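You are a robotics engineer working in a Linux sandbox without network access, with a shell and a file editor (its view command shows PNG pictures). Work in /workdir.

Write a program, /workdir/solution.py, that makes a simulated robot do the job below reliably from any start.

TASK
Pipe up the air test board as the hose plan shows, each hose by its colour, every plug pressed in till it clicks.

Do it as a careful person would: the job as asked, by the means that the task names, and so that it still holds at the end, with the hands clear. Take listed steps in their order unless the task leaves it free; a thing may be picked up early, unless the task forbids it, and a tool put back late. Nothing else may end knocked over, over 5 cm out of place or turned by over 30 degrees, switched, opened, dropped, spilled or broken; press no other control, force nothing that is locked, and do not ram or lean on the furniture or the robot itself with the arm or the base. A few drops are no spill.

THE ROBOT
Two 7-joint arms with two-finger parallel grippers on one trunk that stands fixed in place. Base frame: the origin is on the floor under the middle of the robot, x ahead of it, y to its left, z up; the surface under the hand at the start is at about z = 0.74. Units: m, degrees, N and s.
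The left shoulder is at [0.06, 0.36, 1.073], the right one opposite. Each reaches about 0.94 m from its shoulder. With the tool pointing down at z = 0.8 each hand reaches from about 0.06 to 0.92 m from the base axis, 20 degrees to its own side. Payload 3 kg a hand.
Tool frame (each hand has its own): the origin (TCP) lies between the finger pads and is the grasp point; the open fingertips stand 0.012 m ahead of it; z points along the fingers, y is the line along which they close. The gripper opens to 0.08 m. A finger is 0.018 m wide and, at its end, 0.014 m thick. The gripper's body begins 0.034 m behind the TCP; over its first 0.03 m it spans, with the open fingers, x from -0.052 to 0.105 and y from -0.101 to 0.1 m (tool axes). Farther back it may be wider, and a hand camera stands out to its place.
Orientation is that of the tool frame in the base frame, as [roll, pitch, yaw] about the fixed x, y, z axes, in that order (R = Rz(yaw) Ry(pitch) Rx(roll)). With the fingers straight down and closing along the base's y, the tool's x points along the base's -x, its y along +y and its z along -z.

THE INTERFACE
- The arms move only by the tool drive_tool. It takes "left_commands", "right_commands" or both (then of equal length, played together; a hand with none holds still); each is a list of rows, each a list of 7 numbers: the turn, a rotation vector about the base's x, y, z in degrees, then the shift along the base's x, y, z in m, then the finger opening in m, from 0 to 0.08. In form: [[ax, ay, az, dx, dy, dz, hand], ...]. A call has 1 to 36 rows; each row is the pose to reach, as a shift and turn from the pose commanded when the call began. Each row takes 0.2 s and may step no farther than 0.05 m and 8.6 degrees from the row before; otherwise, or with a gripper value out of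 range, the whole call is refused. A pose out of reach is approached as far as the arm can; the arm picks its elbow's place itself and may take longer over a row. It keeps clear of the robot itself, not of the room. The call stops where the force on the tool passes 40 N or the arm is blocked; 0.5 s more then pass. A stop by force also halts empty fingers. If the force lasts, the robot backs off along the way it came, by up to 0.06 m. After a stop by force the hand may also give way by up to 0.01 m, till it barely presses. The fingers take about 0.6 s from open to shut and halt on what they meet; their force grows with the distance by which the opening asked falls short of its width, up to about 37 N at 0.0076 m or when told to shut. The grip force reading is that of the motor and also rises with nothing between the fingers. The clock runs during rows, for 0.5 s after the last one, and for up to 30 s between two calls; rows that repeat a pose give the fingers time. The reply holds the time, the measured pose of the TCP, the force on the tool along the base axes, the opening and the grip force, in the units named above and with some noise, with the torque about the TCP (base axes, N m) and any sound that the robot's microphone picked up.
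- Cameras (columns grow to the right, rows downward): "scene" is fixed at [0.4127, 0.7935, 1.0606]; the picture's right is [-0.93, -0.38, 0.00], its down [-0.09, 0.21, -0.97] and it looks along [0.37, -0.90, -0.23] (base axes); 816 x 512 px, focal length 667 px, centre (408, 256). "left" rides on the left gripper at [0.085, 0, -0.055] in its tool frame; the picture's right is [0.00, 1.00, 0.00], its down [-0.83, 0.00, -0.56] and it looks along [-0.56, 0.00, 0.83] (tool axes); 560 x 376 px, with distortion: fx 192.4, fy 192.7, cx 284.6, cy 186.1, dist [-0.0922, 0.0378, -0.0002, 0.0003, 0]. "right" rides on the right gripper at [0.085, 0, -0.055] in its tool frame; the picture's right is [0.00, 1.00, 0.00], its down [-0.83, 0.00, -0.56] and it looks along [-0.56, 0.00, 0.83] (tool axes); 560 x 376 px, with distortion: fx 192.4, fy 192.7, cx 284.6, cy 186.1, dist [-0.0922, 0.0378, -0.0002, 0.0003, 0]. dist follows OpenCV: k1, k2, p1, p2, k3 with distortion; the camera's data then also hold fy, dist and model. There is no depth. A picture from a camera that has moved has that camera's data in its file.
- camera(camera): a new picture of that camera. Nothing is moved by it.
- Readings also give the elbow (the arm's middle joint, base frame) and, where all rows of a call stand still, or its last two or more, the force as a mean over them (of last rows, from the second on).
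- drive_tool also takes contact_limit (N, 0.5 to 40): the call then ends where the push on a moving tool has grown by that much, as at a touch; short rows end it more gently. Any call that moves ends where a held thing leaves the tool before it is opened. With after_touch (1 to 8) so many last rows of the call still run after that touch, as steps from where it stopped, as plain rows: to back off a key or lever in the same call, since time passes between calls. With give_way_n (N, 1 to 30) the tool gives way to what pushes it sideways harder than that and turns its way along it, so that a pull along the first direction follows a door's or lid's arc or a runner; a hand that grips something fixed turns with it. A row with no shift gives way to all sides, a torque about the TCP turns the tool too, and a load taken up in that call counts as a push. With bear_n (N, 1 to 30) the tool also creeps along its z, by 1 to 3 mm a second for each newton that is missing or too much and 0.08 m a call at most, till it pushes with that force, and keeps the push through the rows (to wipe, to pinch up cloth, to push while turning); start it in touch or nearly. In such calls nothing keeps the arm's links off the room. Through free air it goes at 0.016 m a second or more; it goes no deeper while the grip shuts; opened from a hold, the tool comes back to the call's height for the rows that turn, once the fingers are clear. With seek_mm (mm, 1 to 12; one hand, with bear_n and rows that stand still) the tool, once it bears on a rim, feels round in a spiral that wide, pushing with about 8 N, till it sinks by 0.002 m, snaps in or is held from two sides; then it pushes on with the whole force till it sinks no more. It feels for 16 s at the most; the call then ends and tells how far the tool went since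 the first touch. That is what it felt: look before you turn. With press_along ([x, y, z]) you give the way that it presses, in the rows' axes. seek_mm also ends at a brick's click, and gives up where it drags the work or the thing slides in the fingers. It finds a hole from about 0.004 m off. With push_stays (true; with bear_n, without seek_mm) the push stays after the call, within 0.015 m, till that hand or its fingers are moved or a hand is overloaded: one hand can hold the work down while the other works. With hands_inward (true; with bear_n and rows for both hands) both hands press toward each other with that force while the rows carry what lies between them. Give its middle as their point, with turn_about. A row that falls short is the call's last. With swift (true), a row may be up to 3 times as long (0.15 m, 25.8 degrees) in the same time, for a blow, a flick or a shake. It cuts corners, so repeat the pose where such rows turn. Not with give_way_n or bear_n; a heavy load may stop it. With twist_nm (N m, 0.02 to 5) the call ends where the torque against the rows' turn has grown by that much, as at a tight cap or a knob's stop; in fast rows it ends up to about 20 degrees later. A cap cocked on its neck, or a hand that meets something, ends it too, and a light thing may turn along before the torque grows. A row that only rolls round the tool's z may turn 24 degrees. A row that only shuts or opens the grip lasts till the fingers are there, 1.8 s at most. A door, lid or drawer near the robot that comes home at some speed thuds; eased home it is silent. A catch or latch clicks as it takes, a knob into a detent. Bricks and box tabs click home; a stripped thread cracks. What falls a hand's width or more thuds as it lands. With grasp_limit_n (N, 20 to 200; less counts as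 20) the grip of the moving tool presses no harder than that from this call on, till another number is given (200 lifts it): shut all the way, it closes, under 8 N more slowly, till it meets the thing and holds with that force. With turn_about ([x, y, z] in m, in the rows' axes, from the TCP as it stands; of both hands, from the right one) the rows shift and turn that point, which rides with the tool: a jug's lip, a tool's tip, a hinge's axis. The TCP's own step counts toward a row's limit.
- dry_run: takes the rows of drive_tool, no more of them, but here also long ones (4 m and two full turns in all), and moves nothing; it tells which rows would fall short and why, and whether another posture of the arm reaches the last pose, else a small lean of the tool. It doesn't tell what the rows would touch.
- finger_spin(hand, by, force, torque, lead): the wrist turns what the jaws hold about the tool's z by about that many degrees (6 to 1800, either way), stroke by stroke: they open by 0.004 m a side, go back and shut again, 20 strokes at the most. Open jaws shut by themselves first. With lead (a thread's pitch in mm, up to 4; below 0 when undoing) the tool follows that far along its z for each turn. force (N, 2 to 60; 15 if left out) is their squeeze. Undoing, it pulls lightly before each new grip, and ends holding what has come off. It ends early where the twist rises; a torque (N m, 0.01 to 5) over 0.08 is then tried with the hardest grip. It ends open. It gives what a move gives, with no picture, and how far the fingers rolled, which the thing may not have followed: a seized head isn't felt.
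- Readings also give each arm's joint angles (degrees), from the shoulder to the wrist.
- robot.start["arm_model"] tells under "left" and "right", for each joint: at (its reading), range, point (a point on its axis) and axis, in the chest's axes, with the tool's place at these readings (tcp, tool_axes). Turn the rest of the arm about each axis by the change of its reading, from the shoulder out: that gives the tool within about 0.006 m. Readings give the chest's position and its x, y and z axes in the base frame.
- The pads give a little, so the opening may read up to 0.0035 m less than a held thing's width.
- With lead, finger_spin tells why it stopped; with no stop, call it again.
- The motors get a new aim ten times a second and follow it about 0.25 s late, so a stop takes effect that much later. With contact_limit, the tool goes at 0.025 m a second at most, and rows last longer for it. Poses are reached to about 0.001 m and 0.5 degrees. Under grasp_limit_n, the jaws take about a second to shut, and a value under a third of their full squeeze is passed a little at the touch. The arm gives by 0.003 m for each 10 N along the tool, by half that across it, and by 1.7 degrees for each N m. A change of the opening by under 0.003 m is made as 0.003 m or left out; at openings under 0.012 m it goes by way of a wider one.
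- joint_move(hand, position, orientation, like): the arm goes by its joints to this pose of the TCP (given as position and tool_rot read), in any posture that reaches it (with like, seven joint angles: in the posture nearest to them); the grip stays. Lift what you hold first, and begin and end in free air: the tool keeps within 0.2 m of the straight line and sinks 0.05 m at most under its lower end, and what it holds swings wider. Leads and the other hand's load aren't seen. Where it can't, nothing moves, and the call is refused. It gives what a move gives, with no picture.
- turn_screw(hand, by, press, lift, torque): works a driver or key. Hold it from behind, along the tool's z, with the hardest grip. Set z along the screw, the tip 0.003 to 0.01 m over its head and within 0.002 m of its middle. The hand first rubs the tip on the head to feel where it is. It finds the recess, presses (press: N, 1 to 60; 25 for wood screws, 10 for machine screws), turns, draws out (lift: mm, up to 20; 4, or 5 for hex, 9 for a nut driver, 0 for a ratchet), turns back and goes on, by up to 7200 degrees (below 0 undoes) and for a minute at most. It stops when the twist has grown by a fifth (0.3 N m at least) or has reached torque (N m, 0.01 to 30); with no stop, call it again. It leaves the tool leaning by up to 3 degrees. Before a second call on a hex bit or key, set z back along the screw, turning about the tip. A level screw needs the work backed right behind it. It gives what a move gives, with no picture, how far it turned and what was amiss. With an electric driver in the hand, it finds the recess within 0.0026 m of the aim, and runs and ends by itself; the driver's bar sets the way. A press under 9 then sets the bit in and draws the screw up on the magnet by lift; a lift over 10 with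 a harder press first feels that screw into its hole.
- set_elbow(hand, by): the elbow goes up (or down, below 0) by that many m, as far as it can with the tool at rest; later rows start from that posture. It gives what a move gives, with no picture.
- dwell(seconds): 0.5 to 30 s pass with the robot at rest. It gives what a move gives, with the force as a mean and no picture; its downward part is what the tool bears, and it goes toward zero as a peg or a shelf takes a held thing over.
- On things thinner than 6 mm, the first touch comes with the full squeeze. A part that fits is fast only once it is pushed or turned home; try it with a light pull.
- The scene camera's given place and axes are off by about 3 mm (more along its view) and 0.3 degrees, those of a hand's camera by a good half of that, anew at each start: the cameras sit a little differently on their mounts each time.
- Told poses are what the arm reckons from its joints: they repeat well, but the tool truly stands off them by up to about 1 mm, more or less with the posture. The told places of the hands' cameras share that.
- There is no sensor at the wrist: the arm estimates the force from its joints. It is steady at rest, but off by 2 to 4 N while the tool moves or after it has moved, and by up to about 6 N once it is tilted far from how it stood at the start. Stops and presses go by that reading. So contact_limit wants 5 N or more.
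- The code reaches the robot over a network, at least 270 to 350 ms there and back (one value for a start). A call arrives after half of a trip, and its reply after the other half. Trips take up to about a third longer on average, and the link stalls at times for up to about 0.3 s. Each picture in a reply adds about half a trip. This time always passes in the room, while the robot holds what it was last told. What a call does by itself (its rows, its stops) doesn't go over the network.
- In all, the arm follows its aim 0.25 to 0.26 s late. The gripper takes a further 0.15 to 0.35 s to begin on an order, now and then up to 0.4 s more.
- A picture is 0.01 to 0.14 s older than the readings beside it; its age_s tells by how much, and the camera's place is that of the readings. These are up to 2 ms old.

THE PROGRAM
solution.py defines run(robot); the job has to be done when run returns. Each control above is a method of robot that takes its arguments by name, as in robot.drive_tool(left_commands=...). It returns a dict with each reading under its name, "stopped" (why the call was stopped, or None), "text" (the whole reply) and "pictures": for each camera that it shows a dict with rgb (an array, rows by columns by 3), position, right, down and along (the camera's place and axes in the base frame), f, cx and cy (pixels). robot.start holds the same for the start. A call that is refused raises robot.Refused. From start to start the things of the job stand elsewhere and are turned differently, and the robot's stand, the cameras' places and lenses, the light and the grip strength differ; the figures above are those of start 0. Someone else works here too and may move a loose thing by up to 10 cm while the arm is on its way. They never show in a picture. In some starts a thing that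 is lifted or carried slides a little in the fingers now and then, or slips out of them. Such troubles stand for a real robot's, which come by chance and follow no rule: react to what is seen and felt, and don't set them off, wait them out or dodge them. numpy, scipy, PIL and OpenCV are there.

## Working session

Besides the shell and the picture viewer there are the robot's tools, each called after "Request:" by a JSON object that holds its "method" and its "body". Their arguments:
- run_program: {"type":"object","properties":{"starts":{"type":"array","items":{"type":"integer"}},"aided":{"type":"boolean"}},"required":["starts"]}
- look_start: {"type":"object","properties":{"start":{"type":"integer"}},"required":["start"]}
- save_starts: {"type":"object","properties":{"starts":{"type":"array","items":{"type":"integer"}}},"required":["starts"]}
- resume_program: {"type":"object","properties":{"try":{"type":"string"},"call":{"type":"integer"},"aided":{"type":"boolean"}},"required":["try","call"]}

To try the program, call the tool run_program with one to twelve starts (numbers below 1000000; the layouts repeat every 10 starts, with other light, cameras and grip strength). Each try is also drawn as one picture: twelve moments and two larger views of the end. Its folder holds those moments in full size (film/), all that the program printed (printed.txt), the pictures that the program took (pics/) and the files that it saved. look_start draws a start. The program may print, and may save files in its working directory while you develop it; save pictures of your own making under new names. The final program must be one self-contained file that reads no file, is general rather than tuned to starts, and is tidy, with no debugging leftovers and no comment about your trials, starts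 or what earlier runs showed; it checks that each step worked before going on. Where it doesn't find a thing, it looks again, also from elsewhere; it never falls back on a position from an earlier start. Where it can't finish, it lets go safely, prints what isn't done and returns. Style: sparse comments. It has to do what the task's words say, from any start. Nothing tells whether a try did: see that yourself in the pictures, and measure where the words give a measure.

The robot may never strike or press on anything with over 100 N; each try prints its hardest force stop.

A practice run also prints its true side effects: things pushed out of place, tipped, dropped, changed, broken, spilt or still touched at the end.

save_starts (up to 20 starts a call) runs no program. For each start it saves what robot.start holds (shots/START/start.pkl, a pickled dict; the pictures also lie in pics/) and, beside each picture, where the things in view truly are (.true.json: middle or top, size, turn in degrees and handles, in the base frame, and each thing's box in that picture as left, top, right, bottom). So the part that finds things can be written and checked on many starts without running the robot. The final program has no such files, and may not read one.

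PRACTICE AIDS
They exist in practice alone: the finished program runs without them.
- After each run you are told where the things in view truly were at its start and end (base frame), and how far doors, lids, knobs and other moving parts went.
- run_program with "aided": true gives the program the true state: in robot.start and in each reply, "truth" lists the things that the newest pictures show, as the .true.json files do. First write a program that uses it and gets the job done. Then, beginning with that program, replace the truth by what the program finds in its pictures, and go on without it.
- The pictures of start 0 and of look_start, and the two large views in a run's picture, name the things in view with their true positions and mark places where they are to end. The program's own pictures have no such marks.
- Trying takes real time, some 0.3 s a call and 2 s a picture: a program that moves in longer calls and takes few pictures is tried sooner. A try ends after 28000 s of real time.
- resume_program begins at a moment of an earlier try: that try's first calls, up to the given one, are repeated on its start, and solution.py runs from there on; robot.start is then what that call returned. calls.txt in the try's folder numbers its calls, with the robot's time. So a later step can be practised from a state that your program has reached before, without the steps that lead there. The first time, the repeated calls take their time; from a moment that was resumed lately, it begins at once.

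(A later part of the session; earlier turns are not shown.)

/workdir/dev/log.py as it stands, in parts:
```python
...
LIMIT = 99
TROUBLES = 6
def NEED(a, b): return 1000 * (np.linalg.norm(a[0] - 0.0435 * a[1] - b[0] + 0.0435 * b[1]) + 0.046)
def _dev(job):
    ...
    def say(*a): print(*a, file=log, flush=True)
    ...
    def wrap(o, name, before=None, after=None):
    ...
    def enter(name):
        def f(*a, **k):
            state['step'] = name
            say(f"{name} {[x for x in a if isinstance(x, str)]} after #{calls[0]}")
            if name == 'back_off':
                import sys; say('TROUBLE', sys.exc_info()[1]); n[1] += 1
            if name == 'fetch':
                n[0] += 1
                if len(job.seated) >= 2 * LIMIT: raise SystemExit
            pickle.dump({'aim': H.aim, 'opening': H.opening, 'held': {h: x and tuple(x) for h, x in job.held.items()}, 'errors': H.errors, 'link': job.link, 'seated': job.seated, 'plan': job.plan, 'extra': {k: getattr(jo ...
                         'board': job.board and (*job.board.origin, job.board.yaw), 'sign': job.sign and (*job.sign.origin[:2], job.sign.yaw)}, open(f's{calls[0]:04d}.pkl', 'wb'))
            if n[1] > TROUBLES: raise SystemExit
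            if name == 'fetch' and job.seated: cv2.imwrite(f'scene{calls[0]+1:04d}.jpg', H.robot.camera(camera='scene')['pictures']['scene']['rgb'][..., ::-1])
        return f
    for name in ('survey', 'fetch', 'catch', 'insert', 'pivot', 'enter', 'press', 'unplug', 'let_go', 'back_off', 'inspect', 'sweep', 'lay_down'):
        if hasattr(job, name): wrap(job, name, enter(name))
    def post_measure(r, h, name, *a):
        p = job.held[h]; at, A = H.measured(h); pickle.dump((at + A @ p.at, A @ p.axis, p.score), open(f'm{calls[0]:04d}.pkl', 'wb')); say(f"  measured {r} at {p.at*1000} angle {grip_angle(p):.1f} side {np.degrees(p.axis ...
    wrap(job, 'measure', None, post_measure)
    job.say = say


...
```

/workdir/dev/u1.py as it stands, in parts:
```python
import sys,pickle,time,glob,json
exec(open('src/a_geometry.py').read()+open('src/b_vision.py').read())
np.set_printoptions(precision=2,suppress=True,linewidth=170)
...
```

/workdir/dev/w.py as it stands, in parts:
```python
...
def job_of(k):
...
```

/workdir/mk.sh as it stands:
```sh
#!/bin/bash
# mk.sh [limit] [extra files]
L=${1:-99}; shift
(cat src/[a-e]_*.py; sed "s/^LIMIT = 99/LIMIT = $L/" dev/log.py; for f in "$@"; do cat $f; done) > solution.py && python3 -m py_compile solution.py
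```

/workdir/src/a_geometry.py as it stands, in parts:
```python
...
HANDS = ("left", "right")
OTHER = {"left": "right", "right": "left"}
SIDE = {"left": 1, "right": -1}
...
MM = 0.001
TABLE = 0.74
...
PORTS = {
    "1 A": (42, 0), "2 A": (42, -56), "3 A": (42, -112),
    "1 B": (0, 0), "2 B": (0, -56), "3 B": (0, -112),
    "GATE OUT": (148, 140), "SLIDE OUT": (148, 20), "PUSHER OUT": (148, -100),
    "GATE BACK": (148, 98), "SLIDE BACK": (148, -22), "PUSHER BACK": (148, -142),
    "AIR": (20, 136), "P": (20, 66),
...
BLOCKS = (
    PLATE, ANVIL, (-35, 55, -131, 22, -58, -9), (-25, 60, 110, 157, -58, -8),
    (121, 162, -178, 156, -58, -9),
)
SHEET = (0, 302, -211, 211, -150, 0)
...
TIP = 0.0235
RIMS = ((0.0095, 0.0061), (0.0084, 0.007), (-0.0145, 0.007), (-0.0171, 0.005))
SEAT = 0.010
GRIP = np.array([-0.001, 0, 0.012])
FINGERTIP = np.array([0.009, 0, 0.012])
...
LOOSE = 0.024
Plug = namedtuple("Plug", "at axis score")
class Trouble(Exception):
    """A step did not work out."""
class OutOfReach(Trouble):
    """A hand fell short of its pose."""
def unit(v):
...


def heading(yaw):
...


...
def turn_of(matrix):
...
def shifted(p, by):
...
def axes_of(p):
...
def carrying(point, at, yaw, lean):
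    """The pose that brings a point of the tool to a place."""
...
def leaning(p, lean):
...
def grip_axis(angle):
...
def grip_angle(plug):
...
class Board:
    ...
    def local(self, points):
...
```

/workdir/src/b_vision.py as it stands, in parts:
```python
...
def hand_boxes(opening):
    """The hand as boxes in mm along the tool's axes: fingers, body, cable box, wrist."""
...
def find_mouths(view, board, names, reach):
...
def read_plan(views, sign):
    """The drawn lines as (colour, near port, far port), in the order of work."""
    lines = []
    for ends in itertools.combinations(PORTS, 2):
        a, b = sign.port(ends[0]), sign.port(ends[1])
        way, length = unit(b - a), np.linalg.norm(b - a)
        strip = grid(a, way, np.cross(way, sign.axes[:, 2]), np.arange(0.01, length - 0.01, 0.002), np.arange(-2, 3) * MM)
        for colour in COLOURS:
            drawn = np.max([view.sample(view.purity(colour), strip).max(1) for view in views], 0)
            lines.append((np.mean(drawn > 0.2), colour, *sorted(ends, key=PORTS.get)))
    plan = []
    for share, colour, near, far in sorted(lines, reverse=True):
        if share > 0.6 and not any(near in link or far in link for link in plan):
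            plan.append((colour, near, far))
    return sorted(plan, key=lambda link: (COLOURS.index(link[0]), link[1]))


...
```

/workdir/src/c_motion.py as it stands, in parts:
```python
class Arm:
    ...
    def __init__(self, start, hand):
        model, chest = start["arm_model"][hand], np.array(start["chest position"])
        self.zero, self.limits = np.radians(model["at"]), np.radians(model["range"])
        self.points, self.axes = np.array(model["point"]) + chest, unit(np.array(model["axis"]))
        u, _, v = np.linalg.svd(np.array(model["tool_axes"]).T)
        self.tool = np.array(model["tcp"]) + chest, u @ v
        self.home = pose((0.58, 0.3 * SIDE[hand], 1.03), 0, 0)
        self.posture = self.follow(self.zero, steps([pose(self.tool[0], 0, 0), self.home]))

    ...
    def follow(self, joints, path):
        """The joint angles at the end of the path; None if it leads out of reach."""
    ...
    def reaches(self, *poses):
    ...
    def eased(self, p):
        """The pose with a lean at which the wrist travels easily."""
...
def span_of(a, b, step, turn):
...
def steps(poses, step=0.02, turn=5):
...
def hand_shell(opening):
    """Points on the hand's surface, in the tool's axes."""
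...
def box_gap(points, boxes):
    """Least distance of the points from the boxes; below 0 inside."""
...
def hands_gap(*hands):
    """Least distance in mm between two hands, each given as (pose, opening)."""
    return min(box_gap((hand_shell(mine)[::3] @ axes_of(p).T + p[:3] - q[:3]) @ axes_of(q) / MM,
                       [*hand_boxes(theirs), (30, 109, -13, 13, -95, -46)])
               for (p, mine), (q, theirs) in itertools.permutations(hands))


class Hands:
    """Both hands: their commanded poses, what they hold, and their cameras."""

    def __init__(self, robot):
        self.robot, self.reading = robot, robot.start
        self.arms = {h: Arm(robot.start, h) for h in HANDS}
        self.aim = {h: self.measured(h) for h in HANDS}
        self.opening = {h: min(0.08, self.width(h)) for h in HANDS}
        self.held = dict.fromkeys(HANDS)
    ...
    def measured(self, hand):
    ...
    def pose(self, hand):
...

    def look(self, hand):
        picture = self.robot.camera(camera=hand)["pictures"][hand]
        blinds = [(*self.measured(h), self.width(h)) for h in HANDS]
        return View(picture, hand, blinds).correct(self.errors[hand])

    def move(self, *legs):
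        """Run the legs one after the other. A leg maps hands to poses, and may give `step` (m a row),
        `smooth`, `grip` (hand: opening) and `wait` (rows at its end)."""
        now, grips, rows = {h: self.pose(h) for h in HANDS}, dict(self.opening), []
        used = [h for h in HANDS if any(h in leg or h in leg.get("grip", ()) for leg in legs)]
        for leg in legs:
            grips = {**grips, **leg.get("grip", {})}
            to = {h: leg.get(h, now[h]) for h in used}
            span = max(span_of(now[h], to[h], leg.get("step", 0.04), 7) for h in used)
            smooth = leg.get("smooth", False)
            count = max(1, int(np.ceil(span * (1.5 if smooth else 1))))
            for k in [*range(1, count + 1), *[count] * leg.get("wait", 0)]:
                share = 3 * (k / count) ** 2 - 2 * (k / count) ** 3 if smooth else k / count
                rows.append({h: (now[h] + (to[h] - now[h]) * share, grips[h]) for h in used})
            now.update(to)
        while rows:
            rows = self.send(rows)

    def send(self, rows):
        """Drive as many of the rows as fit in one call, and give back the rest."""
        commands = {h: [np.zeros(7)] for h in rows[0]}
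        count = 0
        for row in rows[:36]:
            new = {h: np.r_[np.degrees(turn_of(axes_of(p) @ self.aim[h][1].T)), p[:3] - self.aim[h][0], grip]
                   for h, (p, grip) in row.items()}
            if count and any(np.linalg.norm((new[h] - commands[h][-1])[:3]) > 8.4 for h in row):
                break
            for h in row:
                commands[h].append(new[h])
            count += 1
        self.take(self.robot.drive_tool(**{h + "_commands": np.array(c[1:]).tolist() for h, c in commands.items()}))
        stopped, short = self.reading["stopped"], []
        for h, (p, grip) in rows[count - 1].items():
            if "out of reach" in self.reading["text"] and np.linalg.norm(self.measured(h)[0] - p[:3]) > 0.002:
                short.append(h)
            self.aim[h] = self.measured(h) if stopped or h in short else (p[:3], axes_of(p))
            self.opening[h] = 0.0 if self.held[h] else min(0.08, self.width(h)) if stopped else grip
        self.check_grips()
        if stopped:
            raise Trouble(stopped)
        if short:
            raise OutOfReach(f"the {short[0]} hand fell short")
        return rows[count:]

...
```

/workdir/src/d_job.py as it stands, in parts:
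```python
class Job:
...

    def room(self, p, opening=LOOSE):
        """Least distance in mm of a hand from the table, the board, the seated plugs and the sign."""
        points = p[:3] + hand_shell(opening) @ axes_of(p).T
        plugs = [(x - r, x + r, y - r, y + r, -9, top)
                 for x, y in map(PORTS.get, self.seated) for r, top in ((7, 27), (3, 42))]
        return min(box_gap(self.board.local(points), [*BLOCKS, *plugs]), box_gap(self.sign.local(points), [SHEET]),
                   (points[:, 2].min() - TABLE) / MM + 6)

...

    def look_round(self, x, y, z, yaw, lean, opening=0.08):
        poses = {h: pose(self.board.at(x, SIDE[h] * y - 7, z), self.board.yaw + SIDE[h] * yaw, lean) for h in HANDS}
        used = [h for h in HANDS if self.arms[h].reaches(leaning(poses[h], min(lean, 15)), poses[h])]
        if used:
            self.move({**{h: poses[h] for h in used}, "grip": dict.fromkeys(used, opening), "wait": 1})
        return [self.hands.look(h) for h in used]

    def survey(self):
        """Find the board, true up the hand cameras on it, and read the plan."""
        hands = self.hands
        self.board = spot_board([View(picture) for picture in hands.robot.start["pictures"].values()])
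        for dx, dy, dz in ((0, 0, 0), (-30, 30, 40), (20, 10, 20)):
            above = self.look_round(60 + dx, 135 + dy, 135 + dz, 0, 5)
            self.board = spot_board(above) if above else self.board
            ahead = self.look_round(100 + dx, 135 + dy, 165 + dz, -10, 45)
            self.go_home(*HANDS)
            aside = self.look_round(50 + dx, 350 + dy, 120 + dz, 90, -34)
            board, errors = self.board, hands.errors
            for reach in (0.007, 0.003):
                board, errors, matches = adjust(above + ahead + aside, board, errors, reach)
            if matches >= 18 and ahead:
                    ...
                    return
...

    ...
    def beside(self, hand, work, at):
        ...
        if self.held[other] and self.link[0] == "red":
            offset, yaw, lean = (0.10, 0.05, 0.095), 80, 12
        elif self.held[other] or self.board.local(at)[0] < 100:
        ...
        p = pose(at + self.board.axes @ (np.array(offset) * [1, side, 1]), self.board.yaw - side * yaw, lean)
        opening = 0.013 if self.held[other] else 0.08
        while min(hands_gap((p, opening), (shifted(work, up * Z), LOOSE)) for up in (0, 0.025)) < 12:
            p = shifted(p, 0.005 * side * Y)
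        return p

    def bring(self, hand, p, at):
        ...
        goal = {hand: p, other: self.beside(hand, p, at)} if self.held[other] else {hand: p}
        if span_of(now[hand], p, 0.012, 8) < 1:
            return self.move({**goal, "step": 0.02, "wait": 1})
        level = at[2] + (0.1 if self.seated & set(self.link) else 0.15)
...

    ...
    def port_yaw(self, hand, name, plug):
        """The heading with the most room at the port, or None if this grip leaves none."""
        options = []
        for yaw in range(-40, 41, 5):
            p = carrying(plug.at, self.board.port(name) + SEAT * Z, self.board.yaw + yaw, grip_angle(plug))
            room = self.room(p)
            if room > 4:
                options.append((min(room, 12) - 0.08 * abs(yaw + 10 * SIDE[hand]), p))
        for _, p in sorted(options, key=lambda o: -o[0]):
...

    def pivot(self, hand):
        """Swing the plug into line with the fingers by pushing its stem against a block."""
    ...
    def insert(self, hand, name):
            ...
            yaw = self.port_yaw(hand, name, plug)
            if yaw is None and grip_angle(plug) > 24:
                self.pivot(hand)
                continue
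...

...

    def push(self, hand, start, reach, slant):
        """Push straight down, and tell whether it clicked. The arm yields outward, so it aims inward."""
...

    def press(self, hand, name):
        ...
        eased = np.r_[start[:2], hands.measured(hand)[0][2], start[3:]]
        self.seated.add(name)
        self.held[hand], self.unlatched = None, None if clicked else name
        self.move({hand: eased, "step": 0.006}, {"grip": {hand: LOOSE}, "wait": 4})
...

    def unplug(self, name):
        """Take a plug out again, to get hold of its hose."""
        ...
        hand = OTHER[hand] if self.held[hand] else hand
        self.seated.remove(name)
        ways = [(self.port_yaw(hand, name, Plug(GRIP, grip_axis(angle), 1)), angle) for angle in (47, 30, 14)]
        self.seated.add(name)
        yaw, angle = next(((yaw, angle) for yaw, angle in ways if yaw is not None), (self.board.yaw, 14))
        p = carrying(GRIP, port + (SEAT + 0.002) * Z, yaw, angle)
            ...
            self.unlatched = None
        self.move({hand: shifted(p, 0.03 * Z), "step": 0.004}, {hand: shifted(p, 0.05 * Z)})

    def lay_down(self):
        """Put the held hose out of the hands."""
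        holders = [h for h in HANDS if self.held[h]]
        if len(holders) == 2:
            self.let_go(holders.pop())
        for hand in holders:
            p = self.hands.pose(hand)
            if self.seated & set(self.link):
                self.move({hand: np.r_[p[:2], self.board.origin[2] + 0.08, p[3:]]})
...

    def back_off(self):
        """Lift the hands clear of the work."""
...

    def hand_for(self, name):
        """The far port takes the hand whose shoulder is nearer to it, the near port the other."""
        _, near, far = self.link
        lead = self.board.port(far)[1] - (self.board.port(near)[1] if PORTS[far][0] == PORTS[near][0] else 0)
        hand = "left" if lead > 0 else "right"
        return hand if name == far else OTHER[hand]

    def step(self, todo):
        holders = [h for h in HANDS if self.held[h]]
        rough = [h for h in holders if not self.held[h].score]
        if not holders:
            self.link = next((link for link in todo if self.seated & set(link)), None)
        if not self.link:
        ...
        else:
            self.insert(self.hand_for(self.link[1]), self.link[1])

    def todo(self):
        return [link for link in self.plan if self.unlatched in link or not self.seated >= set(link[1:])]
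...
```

```bash
cd /workdir && python3 - <<'E'
def sub(f,a,b,n=1):
    s=open(f).read(); assert s.count(a)>=1,(f,a); open(f,'w').write(s.replace(a,b) if n==0 else s.replace(a,b,n))
def cut(f,a,b,new):
    s=open(f).read(); i=s.index(a); j=s.index(b,i) if b else len(s); open(f,'w').write(s[:i]+new+s[j:])
M='src/c_motion.py'; J='src/d_job.py'
sub(M,"pose((0.58, 0.3 * SIDE[hand], 1.03), 0, 0)","pose((0.58, 0.46 * SIDE[hand], 1.03), 0, 0)")
sub(M,'''            now.update(to)
        while rows:
''','''            now.update(to)
        self.check_path(rows)
        while rows:
''')
sub(M,'''    def send(self, rows):''','''    def check_path(self, rows):
        hands = {h: (self.pose(h), self.opening[h]) for h in HANDS}
        least = min(5, hands_gap(*hands.values()) - 1)
        for row in rows:
            hands.update(row)
            if hands_gap(*hands.values()) < least:
                raise OutOfReach("the hands would meet")

    def send(self, rows):''')
cut(M,'''    return min(box_gap((hand_shell(mine)''','class Hands','''    hands = [(p, round(max(opening, 0.013), 3)) for p, opening in hands]
    return min(box_gap((hand_shell(mine)[::3] @ axes_of(p).T + p[:3] - q[:3]) @ axes_of(q) / MM,
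                       [*hand_boxes(theirs), (30, 109, -13, 13, -95, -46)])
               for (p, mine), (q, theirs) in itertools.permutations(hands))


''')
sub(M,'''        picture = self.robot.camera(camera=hand)["pictures"][hand]
''','''        picture = self.robot.camera(camera=hand)["pictures"][hand]
        self.resync(hand)
''')
sub(M,'''    def look(self, hand):''','''    def resync(self, hand):
        """After a stop the arm's aim is only roughly known: take it from where the hand rests."""
        (at, axes), (aim, aim_axes) = self.measured(hand), self.aim[hand]
        if np.linalg.norm(at - aim) > 0.0016 or np.linalg.norm(turn_of(axes @ aim_axes.T)) > 0.02:
            self.aim[hand] = at, axes

    def look(self, hand):''')
cut(J,'    def room','    def look_round','''    def room(self, p, opening=LOOSE, ports=None):
        """Least distance in mm of a hand from the table, the board, the sign and the plugs in these ports."""
        points = p[:3] + hand_shell(opening) @ axes_of(p).T
        plugs = [(x - r, x + r, y - r, y + r, -9, top)
                 for x, y in map(PORTS.get, self.seated if ports is None else ports) for r, top in ((7, 27), (3, 42))]
        return min(box_gap(self.board.local(points), [*BLOCKS, *plugs]), box_gap(self.sign.local(points), [SHEET]),
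                   (points[:, 2].min() - TABLE) / MM + 6)

    def go_home(self, *hands):
        now = {h: self.hands.pose(h) for h in hands}
        now = {h: p for h, p in now.items() if span_of(p, self.arms[h].home, 0.005, 2) > 1}
        if now:
            self.move({h: leaning(shifted(p, Z * max(0, 1.0 - p[2]) + 0.07 * SIDE[h] * Y), min(p[4], self.arms[h].eased(p)[4]))
                       for h, p in now.items()},
                      {h: self.arms[h].home for h in now})
        for h in now:
            self.hands.unwind(h)

''')
sub(J,'''        opening = 0.013 if self.held[other] else 0.08
        while min(hands_gap((p, opening), (shifted(work, up * Z), LOOSE)) for up in (0, 0.025)) < 12:
''','''        opening, gap = (0.0, 12) if self.held[other] else (0.08, 30)
        while min(hands_gap((p, opening), (shifted(work, up * Z), LOOSE)) for up in (0, 0.025)) < gap:
''')
sub(J,'''        if span_of(now[hand], p, 0.012, 8) < 1:
''','''        if span_of(now[hand], p, 0.02, 14) < 1:
''')
sub(J,'''            room = self.room(p)
''','''            room = self.room(p, LOOSE, {*self.seated, *self.link[1:]} - {name})
''')
cut(J,'    def push','    def unplug','''    def push(self, hand, start, *forces):
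        """Push straight down, harder by stages, and tell whether it clicked.

        The arm yields outward under the load, so it aims inward."""
        hands = self.hands
        way = -Z - 0.2 * unit((start[:3] - self.arms[hand].points[0]) * [1, 1, 0])
        clicks, reach = hands.heard["snap"], 0.0155
        for force in (*forces, 0):
            self.move({hand: shifted(start, reach * way), "step": 0.004, "wait": 2})
            if hands.heard["snap"] > clicks:
                break
            reach += np.clip((force - hands.force(hand)[2]) / 1500, 0, 0.005)
        return hands.heard["snap"] > clicks

    def play(self, hand, p):
        """How far the hand goes to and fro sideways; a plug in its port holds it."""
        side, ends = heading(p[3] + 90), []
        for way in (1, -1):
            self.move({hand: shifted(p, 0.0035 * way * side), "wait": 2})
            ends.append(self.hands.measured(hand)[0] @ side)
        self.move({hand: p})
        return ends[0] - ends[1]

    def press(self, hand, name):
        """Press an entered plug home by its barrel, or else with the fingertips on its shoulder."""
        hands, port = self.hands, self.board.port(name)

        def slack():
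            return np.r_[hands.measured(hand)[0], hands.pose(hand)[3:]]

        def release():
            self.move({hand: slack(), "step": 0.006}, {"grip": {hand: LOOSE}, "wait": 4})

        start = np.r_[slack()[:2], hands.pose(hand)[2:]]
        clicked = self.push(hand, start, 26)
        if not clicked and self.play(hand, shifted(slack(), 0.001 * Z)) > 0.0055:
            raise Trouble(f"the plug went beside port {name}")
        self.seated.add(name)
        self.held[hand], self.unlatched = None, None if clicked else name
        release()
        if not clicked:
            start = carrying(FINGERTIP, port + (TIP - RIMS[-1][0] - 0.0085) * Z, *start[3:])
            self.move({hand: start, "step": 0.008, "wait": 1}, {"grip": {hand: 0.0}, "wait": 4})
            if self.push(hand, start, 28, 32, 35):
                self.unlatched = None
            release()
        p = hands.pose(hand)
        back = -axes_of(p)[:, 2]
        self.move({hand: shifted(p, 0.04 * back), "step": 0.012}, {hand: shifted(p, 0.1 * back + 0.02 * Z), "step": 0.02})
        if self.unlatched:
            raise Trouble(f"the plug did not click into {name}")

''')
sub(J,'''        self.seated.remove(name)
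        ways =''','''        ways =''')
sub(J,'''        self.seated.add(name)
        yaw, angle =''','''        yaw, angle =''')
sub(J,'''        else:
            self.insert(self.hand_for(self.link[1]), self.link[1])
''','''        else:
            _, near, far = self.link
            hand = self.hand_for(far)
            if grip_angle(self.held[hand]) > 24 and self.port_yaw(hand, far, self.held[hand]) is None:
                self.pivot(hand)
            self.insert(OTHER[hand], near)
''')
sub(J,'''            if yaw is None and grip_angle(plug) > 24:
''','''            if yaw is None and grip_angle(plug) > 24 and all(self.held.values()):
''')
E
cat > dev/sim.py <<'E'
exec(open('dev/w.py').read())
def NEED(a, b): return 1000 * (np.linalg.norm(a[0] - 0.0435 * a[1] - b[0] + 0.0435 * b[1]) + 0.046)
class Sim:
    def __init__(s,k,verbose=False):
        s.job,_=job_of(k); j=s.job; H=j.hands; s.q={h:H.arms[h].posture for h in HANDS}; s.v=verbose; s.t=0
        for h in HANDS: H.aim[h]=(H.arms[h].home[:3],axes_of(H.arms[h].home))
        H.measured=lambda h:H.aim[h]; H.width=lambda h:max(H.opening[h],0.0125); H.force=lambda h:np.zeros(3); H.send=s.send
        H.look=lambda h:type('V',(),{'at':H.aim[h][0]+0.1})
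        def unwind(h): s.q[h]=H.arms[h].posture
        H.unwind=unwind; H.check_path=lambda r:None
        j.measure=lambda *a:True; j.depth=lambda *a:0.01
        def push(h,p,*a): j.move({h:shifted(p,-0.0045*Z)}); return True
        j.push=push
        globals()['hanging_plugs']=lambda v,c,at,r:[Plug(at,-Z,1)]; globals()['fit_plug']=lambda v,c,p,*a:p
        j.plan=[('blue','1 A','GATE OUT'),('blue','2 A','PUSHER OUT'),('blue','3 A','SLIDE OUT'),('yellow','1 B','GATE BACK'),('yellow','2 B','PUSHER BACK'),('yellow','3 B','SLIDE BACK'),('red','P','AIR')]
        s.notes=[]
    def send(s,rows):
        j=s.job; H=j.hands; now={h:(H.pose(h),H.opening[h]) for h in HANDS}; g=r=999; need=0; bad=set()
        for row in rows:
            now.update(row); g=min(g,hands_gap(*now.values()))
            r=min([r]+[j.room(p,round(max(o,0.013),3),j.seated-set(j.link[1:])) for p,o in row.values()])
            ends=[(now[h][0][:3]+axes_of(now[h][0])@x.at,axes_of(now[h][0])@x.axis) for h,x in j.held.items() if x]
            if ends: ends+=[(j.board.port(k)+SEAT*Z,-Z) for k in j.link[1:] if k in j.seated]
            if len(ends)==2: need=max(need,NEED(*ends))
            for h,(p,o) in row.items():
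                q=H.arms[h].follow(s.q[h],[p,p])
                if q is None: bad.add(h)
                else: s.q[h]=q
        for h,(p,o) in rows[-1].items(): H.aim[h]=(p[:3],axes_of(p)); H.opening[h]=o
        s.t+=0.2*len(rows)+0.9
        import inspect; fn=[f.function for f in inspect.stack()[2:5] if f.function not in ('<module>',)]
        lim=195 if j.link[0]=='red' else 275
        if s.v or g<10 or r<1 or need>lim or bad: print('   ',j.link[1],'<'.join(fn),f'gap{g:.0f} room{r:.0f} need{need:.0f}',*bad, *([now[h][0] for h in rows[0]] if s.v else []))
        return []
    def pick(s,h,link):
        j=s.job; j.link=link; p=pose((0.72,SIDE[h]*0.3+j.board.origin[1],0.757),90*SIDE[h],-45)
        s.q[h]=j.arms[h].follow(j.arms[h].posture,steps([j.arms[h].home,shifted(p,0.1*Z),p])); j.hands.aim[h]=(p[:3],axes_of(p)); j.hands.opening[h]=0; j.held[h]=Plug(GRIP,grip_axis(45),1)
if __name__=='__main__':
  for k in map(int,sys.argv[1].split(',')):
    for h in HANDS:
        s=Sim(k); j=s.job; print('layout',k,h); piv=[]
        P=j.pivot; j.pivot=lambda hand:(piv.append(j.link[2]),P(hand))
        for link in j.plan:
            s.pick(h,link)
            try:
                while link in j.todo(): j.step(j.todo())
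            except Trouble as t: print('   TROUBLE',link,t); j.seated|=set(link[1:]); j.held.update(left=None,right=None); j.go_home(*HANDS)
        print('  ',round(s.t),piv)
E
time python3 dev/sim.py 0,4,7,8
```

```text
layout 0 left
    P bring<insert<step gap-4 room37 need192
    P push<press<insert gap48 room12 need195
    P release<press<insert gap48 room12 need195
    P press<insert<step gap47 room19 need195
    P go_home<bring<insert gap76 room96 need195
    P bring<insert<step gap355 room49 need201
   473 ['PUSHER OUT', 'SLIDE OUT', 'GATE BACK', 'SLIDE BACK']
layout 0 right
    P bring<insert<step gap13 room40 need213
    P enter<insert<step gap25 room16 need211
    P push<press<insert gap45 room12 need213
    P release<press<insert gap45 room12 need213
    P press<insert<step gap45 room19 need213
    P go_home<bring<insert gap69 room99 need213
    P bring<insert<step gap355 room49 need217
   475 ['PUSHER OUT', 'SLIDE OUT', 'GATE BACK', 'SLIDE BACK']
layout 4 left
    P bring<insert<step gap-2 room37 need192
    P push<press<insert gap48 room12 need195
    P release<press<insert gap48 room12 need195
    P press<insert<step gap47 room19 need195
    P go_home<bring<insert gap76 room96 need195
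    P bring<insert<step gap404 room49 need200
   473 ['PUSHER OUT', 'SLIDE OUT', 'GATE BACK', 'SLIDE BACK']
layout 4 right
    P bring<insert<step gap13 room40 need213
    P enter<insert<step gap25 room16 need211
    P push<press<insert gap45 room12 need213
    P release<press<insert gap45 room12 need213
    P press<insert<step gap45 room19 need213
    P go_home<bring<insert gap70 room99 need213
    P bring<insert<step gap403 room49 need216
   472 ['PUSHER OUT', 'SLIDE OUT', 'GATE BACK', 'SLIDE BACK']
layout 7 left
    P bring<insert<step gap3 room37 need192
    P push<press<insert gap48 room12 need195
    P release<press<insert gap48 room12 need195
    P press<insert<step gap47 room19 need195
    P go_home<bring<insert gap76 room96 need195
    P bring<insert<step gap451 room49 need199
   475 ['PUSHER OUT', 'SLIDE OUT', 'GATE BACK', 'SLIDE BACK']
layout 7 right
    P bring<insert<step gap15 room40 need213
    P enter<insert<step gap25 room16 need211
    P push<press<insert gap45 room12 need213
    P release<press<insert gap45 room12 need213
    P press<insert<step gap45 room19 need213
    P go_home<bring<insert gap69 room99 need213
    P bring<insert<step gap467 room49 need216
   473 ['PUSHER OUT', 'SLIDE OUT', 'GATE BACK', 'SLIDE BACK']
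layout 8 left
    P bring<insert<step gap-4 room37 need192
    P push<press<insert gap48 room12 need195
    P release<press<insert gap48 room12 need195
    P press<insert<step gap47 room19 need195
    P go_home<bring<insert gap76 room96 need195
    P bring<insert<step gap306 room49 need202
   470 ['PUSHER OUT', 'SLIDE OUT', 'GATE BACK', 'SLIDE BACK']
layout 8 right
    P bring<insert<step gap16 room40 need217
    P enter<insert<step gap26 room16 need214
    P push<press<insert gap46 room12 need216
    P release<press<insert gap46 room12 need216
    P press<insert<step gap46 room19 need216
    P go_home<bring<insert gap70 room99 need216
    P bring<insert<step gap306 room49 need222
   472 ['PUSHER OUT', 'SLIDE OUT', 'GATE BACK', 'SLIDE BACK']
real	2m12.939s
user	2m4.949s
sys	0m8.002s
```

```bash
cd /workdir && cat > dev/f5.py <<'E'
__name__='x'; exec(open('dev/sim.py').read())
from scipy.optimize import minimize
j,_=job_of(0); j.link=('red','P','AIR'); j.seated=set(PORTS)-{'P','AIR'}; PL=Plug(GRIP,grip_axis(46),1)
def end(p): A=axes_of(p); return p[:3]+A@PL.at,A@PL.axis
for name,hand in (('AIR','left'),('P','right')):
    port=j.board.port(name); o=OTHER[hand]
    print(name,[(y,round(j.room(carrying(GRIP,port+SEAT*Z,y,46),LOOSE,set(PORTS)-{name}))) for y in range(-60,61,10)])
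    for yaw in ((-50,-40,-25) if name=='AIR' else (0,10)):
        W=[carrying(GRIP,port+z*Z,yaw,46) for z in (0.010,0.05)]
        def f(x,show=False):
            p=pose(port+x[:3]*MM,x[3],x[4]); n=max(NEED(end(p),end(w)) for w in W); g=min(hands_gap((p,0),(w,LOOSE)) for w in W); r=j.room(p,0.013)
            if show: print(' ',yaw,x.round(),'need %.0f gap %.0f room %.0f'%(n,g,r),j.arms[o].reaches(leaning(p,10),p),j.arms[hand].reaches(leaning(W[1],10),W[0]))
            return n+4*max(0,18-g)+4*max(0,40-r)+2*max(0,abs(x[3])-105)+2*max(0,5-x[4])
        for x0 in ([80,60*SIDE[o],90,-90*SIDE[o],15],[60,30*SIDE[o],120,-100*SIDE[o],20]):
            r=minimize(f,np.array(x0,float),method='Nelder-Mead',options=dict(maxfev=400,initial_simplex=np.array(x0)+np.vstack([np.zeros(5),15*np.eye(5)]))); f(r.x,True)
E
time python3 dev/f5.py
```

```text
AIR [(-60, 11), (-50, 11), (-40, 11), (-30, 11), (-20, 11), (-10, 11), (0, 11), (10, 11), (20, 4), (30, -2), (40, -2), (50, -3), (60, -2)]
  -50 [ 44. -38.  55. 105.   8.] need 90 gap 18 room 43 True True
  -50 [ 43. -23.  70. 105.  22.] need 105 gap 18 room 50 True True
  -40 [ 58. -44.  59. 105.   5.] need 105 gap 20 room 45 True True
  -40 [ 45. -11.  76. 105.  40.] need 116 gap 18 room 40 True True
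  -25 [ 67. -36.  78. 105.   6.] need 121 gap 18 room 42 True True
  -25 [ 69. -23.  72. 105.  23.] need 126 gap 18 room 40 True True
P [(-60, 0), (-50, -3), (-40, -2), (-30, -1), (-20, 5), (-10, 12), (0, 7), (10, 1), (20, 0), (30, -2), (40, -2), (50, -3), (60, -8)]
  0 [  91.   46.   93. -105.    5.] need 150 gap 21 room 42 True True
  0 [  77.   31.  104. -105.    5.] need 145 gap 18 room 55 True True
  10 [  67.   39.  103. -105.    5.] need 138 gap 18 room 60 True True
  10 [  78.   52.   81. -105.    6.] need 134 gap 18 room 40 True True
real	0m38.853s
user	0m34.416s
sys	0m4.585s
```

```bash
cd /workdir && python3 - <<'E'
def sub(f,a,b,n=1):
    s=open(f).read(); assert s.count(a)>=1,(f,a); open(f,'w').write(s.replace(a,b) if n==0 else s.replace(a,b,n))
J='src/d_job.py'
sub('src/b_vision.py',"*sorted(ends, key=PORTS.get)))","*sorted(ends, key=lambda n: (PORTS[n][0], -PORTS[n][1]))))")
sub(J,"offset, yaw, lean = (0.10, 0.05, 0.095), 80, 12","offset, yaw, lean = (0.07, 0.045, 0.095), 95, 25")
sub(J,'''        options = []
        for yaw in range(-40, 41, 5):''','''        options, inward = [], -SIDE[hand] * (40 if self.link[0] == "red" else 10)
        for yaw in range(-40, 41, 5):''')
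sub(J,"abs(yaw + 10 * SIDE[hand])","abs(yaw - inward)")
sub('dev/sim.py',"('red','P','AIR')","('red','AIR','P')")
sub('dev/sim.py',"        s.notes=[]\n","        mv=H.move\n        if verbose: j.move=lambda *legs:[mv(l) for l in legs if len(set(l)-{'wait'})]\n")
sub('dev/sim.py',"lim=195","lim=180")
E
cat > dev/s2.py <<'E'
__name__='x'; exec(open('dev/sim.py').read())
np.set_printoptions(precision=3)
for h in HANDS:
    s=Sim(int(sys.argv[1]),True); j=s.job; link=j.plan[int(sys.argv[2])]
    for l in j.plan[:j.plan.index(link)]: j.seated|=set(l[1:])
    s.pick(h,link); print(h)
    while link in j.todo(): j.step(j.todo())
E
python3 dev/s2.py 0 6 | grep -v -E "enter|push|release|go_home|press" | cut -c1-170
```

```text
left
    AIR <lambda><catch<step gap580 room33 need0 [  0.72    0.246   0.857  90.    -45.   ]
    AIR <lambda><catch<step gap522 room115 need0 [ 0.687  0.262  0.955 10.     0.   ]
    AIR <lambda><catch<step gap523 room201 need0 [  0.655   0.278   1.075 -70.     10.   ]
    AIR <lambda><catch<step gap586 room308 need0 [  0.655   0.278   1.075 -70.     45.   ]
    AIR <lambda><catch<step gap95 room135 need0 [ 0.667  0.108  0.977 50.    20.9  ]
    AIR <lambda><catch<step gap102 room133 need0 [ 0.667  0.108  0.977 50.    47.   ]
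    AIR <lambda><catch<step gap86 room126 need0 [ 0.632  0.19   0.937 50.    47.   ]
    AIR <lambda><catch<step gap86 room126 need0 [ 0.632  0.19   0.937 50.    47.   ]
    AIR <lambda><catch<step gap55 room121 need0 [ 0.664  0.228  0.937 50.    47.   ]
    AIR <lambda><close<catch gap55 room122 need0 [ 0.664  0.228  0.937 50.    47.   ]
    AIR <lambda><bring<insert gap37 room136 need170 [  0.68    0.256   1.03  -80.     15.   ] [ 0.68   0.136  1.03  80.    15.   ]
    AIR <lambda><bring<insert gap18 room138 need121 [  0.676   0.088   0.948 -40.048  15.   ] [ 0.753  0.022  0.986 94.952 25.   ]
    AIR <lambda><bring<insert gap24 room138 need131 [  0.676   0.088   0.948 -40.048  45.   ]
    AIR <lambda><bring<insert gap38 room49 need129 [  0.676   0.088   0.854 -40.048  45.   ] [ 0.753  0.037  0.893 94.952 25.   ]
    AIR <lambda><bring<insert gap341 room55 need151 [ 0.753  0.037  0.898 94.952 25.   ]
    AIR <lambda><bring<insert gap343 room55 need152 [ 0.753  0.037  0.898 94.952 27.943]
    AIR <lambda><bring<insert gap257 room59 need150 [ 0.674  0.012  0.898 -5.048 15.   ]
    AIR <lambda><bring<insert gap255 room61 need154 [ 0.674  0.012  0.898 -5.048 47.   ]
    AIR <lambda><bring<insert gap263 room37 need139 [ 0.674  0.012  0.854 -5.048 47.   ]
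    AIR <lambda><watch<insert gap114 room189 need126 [  0.753   0.232   0.978 -80.048  15.   ]
    AIR <lambda><watch<insert gap38 room99 need126 [  0.753   0.162   0.918 -80.048  32.   ]
right
    AIR <lambda><catch<step gap686 room33 need0 [  0.72   -0.354   0.857 -90.    -45.   ]
    AIR <lambda><catch<step gap593 room115 need0 [  0.687  -0.333   0.955 -10.      0.   ]
    AIR <lambda><catch<step gap583 room170 need0 [ 0.655 -0.312  1.075 70.    10.   ]
    AIR <lambda><catch<step gap620 room259 need0 [ 0.655 -0.312  1.075 70.    45.   ]
    AIR <lambda><catch<step gap100 room123 need0 [  0.667  -0.142   0.977 -50.     25.592]
    AIR <lambda><catch<step gap107 room111 need0 [  0.667  -0.142   0.977 -50.     47.   ]
    AIR <lambda><catch<step gap86 room89 need0 [  0.632  -0.224   0.937 -50.     47.   ]
    AIR <lambda><catch<step gap86 room89 need0 [  0.632  -0.224   0.937 -50.     47.   ]
    AIR <lambda><catch<step gap54 room79 need0 [  0.664  -0.263   0.937 -50.     47.   ]
    AIR <lambda><close<catch gap54 room79 need0 [  0.664  -0.263   0.937 -50.     47.   ]
    AIR <lambda><bring<insert gap36 room93 need170 [  0.68   -0.104   1.03  -80.     15.   ] [ 0.68  -0.224  1.03  80.    15.   ]
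    AIR <lambda><bring<insert gap18 room137 need121 [  0.676   0.088   0.948 -40.048  15.   ] [ 0.753  0.022  0.987 94.952 25.   ]
    AIR <lambda><bring<insert gap24 room135 need131 [  0.676   0.088   0.948 -40.048  47.   ]
    AIR <lambda><bring<insert gap40 room49 need130 [  0.676   0.088   0.854 -40.048  47.   ] [ 0.753  0.037  0.893 94.952 25.   ]
    AIR <lambda><bring<insert gap341 room55 need152 [ 0.753  0.037  0.898 94.952 25.   ]
    AIR <lambda><bring<insert gap343 room55 need153 [ 0.753  0.037  0.898 94.952 27.943]
    AIR <lambda><bring<insert gap254 room59 need151 [  0.674   0.013   0.898 -10.048  15.   ]
    AIR <lambda><bring<insert gap253 room62 need154 [  0.674   0.013   0.898 -10.048  45.   ]
    AIR <lambda><bring<insert gap261 room40 need138 [  0.674   0.013   0.854 -10.048  45.   ]
    AIR <lambda><watch<insert gap112 room193 need126 [  0.753   0.237   0.978 -80.048  15.   ]
    AIR <lambda><watch<insert gap32 room103 need126 [  0.753   0.167   0.918 -80.048  32.   ]
```

```bash
cd /workdir && python3 - <<'E'
def sub(f,a,b,n=1):
    s=open(f).read(); assert s.count(a)>=1,(f,a); open(f,'w').write(s.replace(a,b) if n==0 else s.replace(a,b,n))
def cut(f,a,b,new):
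    s=open(f).read(); i=s.index(a); j=s.index(b,i) if b else len(s); open(f,'w').write(s[:i]+new+s[j:])
J='src/d_job.py'
sub(J,'''        self.move({hand: shifted(p, 0.03 * Z), "step": 0.004}, {hand: shifted(p, 0.05 * Z)})
''','''        self.move({hand: shifted(p, 0.03 * Z), "step": 0.004}, {hand: shifted(p, 0.05 * Z)})

    def inspect(self):
        """Look the board over, and strike off each port that stands open."""
        self.hands.heard["pop"] = 0
        self.go_home(*HANDS)
        for view in self.look_round(70, 135, 175, 0, 5) + self.look_round(80, 150, 175, -70, 20):
            self.seated -= find_mouths(view, self.board, self.seated, 0.002).keys()
        self.go_home(*HANDS)
''')
sub(J,'''        if not holders:
            self.link = next(''','''        if not holders and self.hands.heard["pop"]:
            return self.inspect()
        if not holders:
            self.link = next(''')
sub(J,'''            self.go_home(*HANDS)
        elif len(holders) == 1:''','''            self.go_home(*HANDS)
            if not self.todo():
                self.inspect()
        elif len(holders) == 1:''')
sub('dev/log.py',"    job.say = say\n","    wrap(job, 'play', None, lambda r, *a: say(f'  play {r*1000:.1f}'))\n    wrap(job, 'inspect', None, lambda r: say('  open', set(PORTS) - job.seated))\n    job.say = say\n")
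sub('dev/log.py',"            if name == 'fetch' and job.seated: cv2.imwrite(f'scene{calls[0]+1:04d}.jpg', H.robot.camera(camera='scene')['pictures']['scene']['rgb'][..., ::-1])\n","")
sub('dev/log.py',"TROUBLES = 6","TROUBLES = 8")
E
./mk.sh 99; cat > dev/sum.py <<'E'
# sum.py run-prefix : one line per run, then troubles
import sys,glob,re
for d in sorted(glob.glob('runs/'+sys.argv[1]+'*')):
    L=open(d+'/log.txt').read().split('\n'); out=[]; cur=None
    for l in L:
        if l.startswith('enter'): cur=[re.findall(r"'([^']*)'",l)[1].replace(' ',''),int(l.split('#')[1]),0,'']; out.append(cur)
        if l.startswith('press'): cur[2]=(int(l.split('#')[1])-cur[1]+1)//2
        if l.startswith('  play'): cur[3]+='t'+l.split()[1]
        if 'heard' in l and cur: cur[3]+=''.join({'snap':'+'}.get(w,f'<{w}>') for w in re.findall(r'\w+',l.split('heard')[1]))
    print(d[5:],' '.join(f"{n}{'' if p==1 else '('+str(p)+')'}{s}" for n,_,p,s in out))
    step=''
    for i,l in enumerate(L):
        if re.match('[a-z]',l) and not l.startswith('back_off'): step=l
        if l.startswith('TROUBLE'): print('    ',step,'|',L[i-1].split()[-1],l[8:110])
        if l.startswith('  open') or 'measured False' in l: print('    ',step,l[:40])
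E
```

```text
(no output)
```

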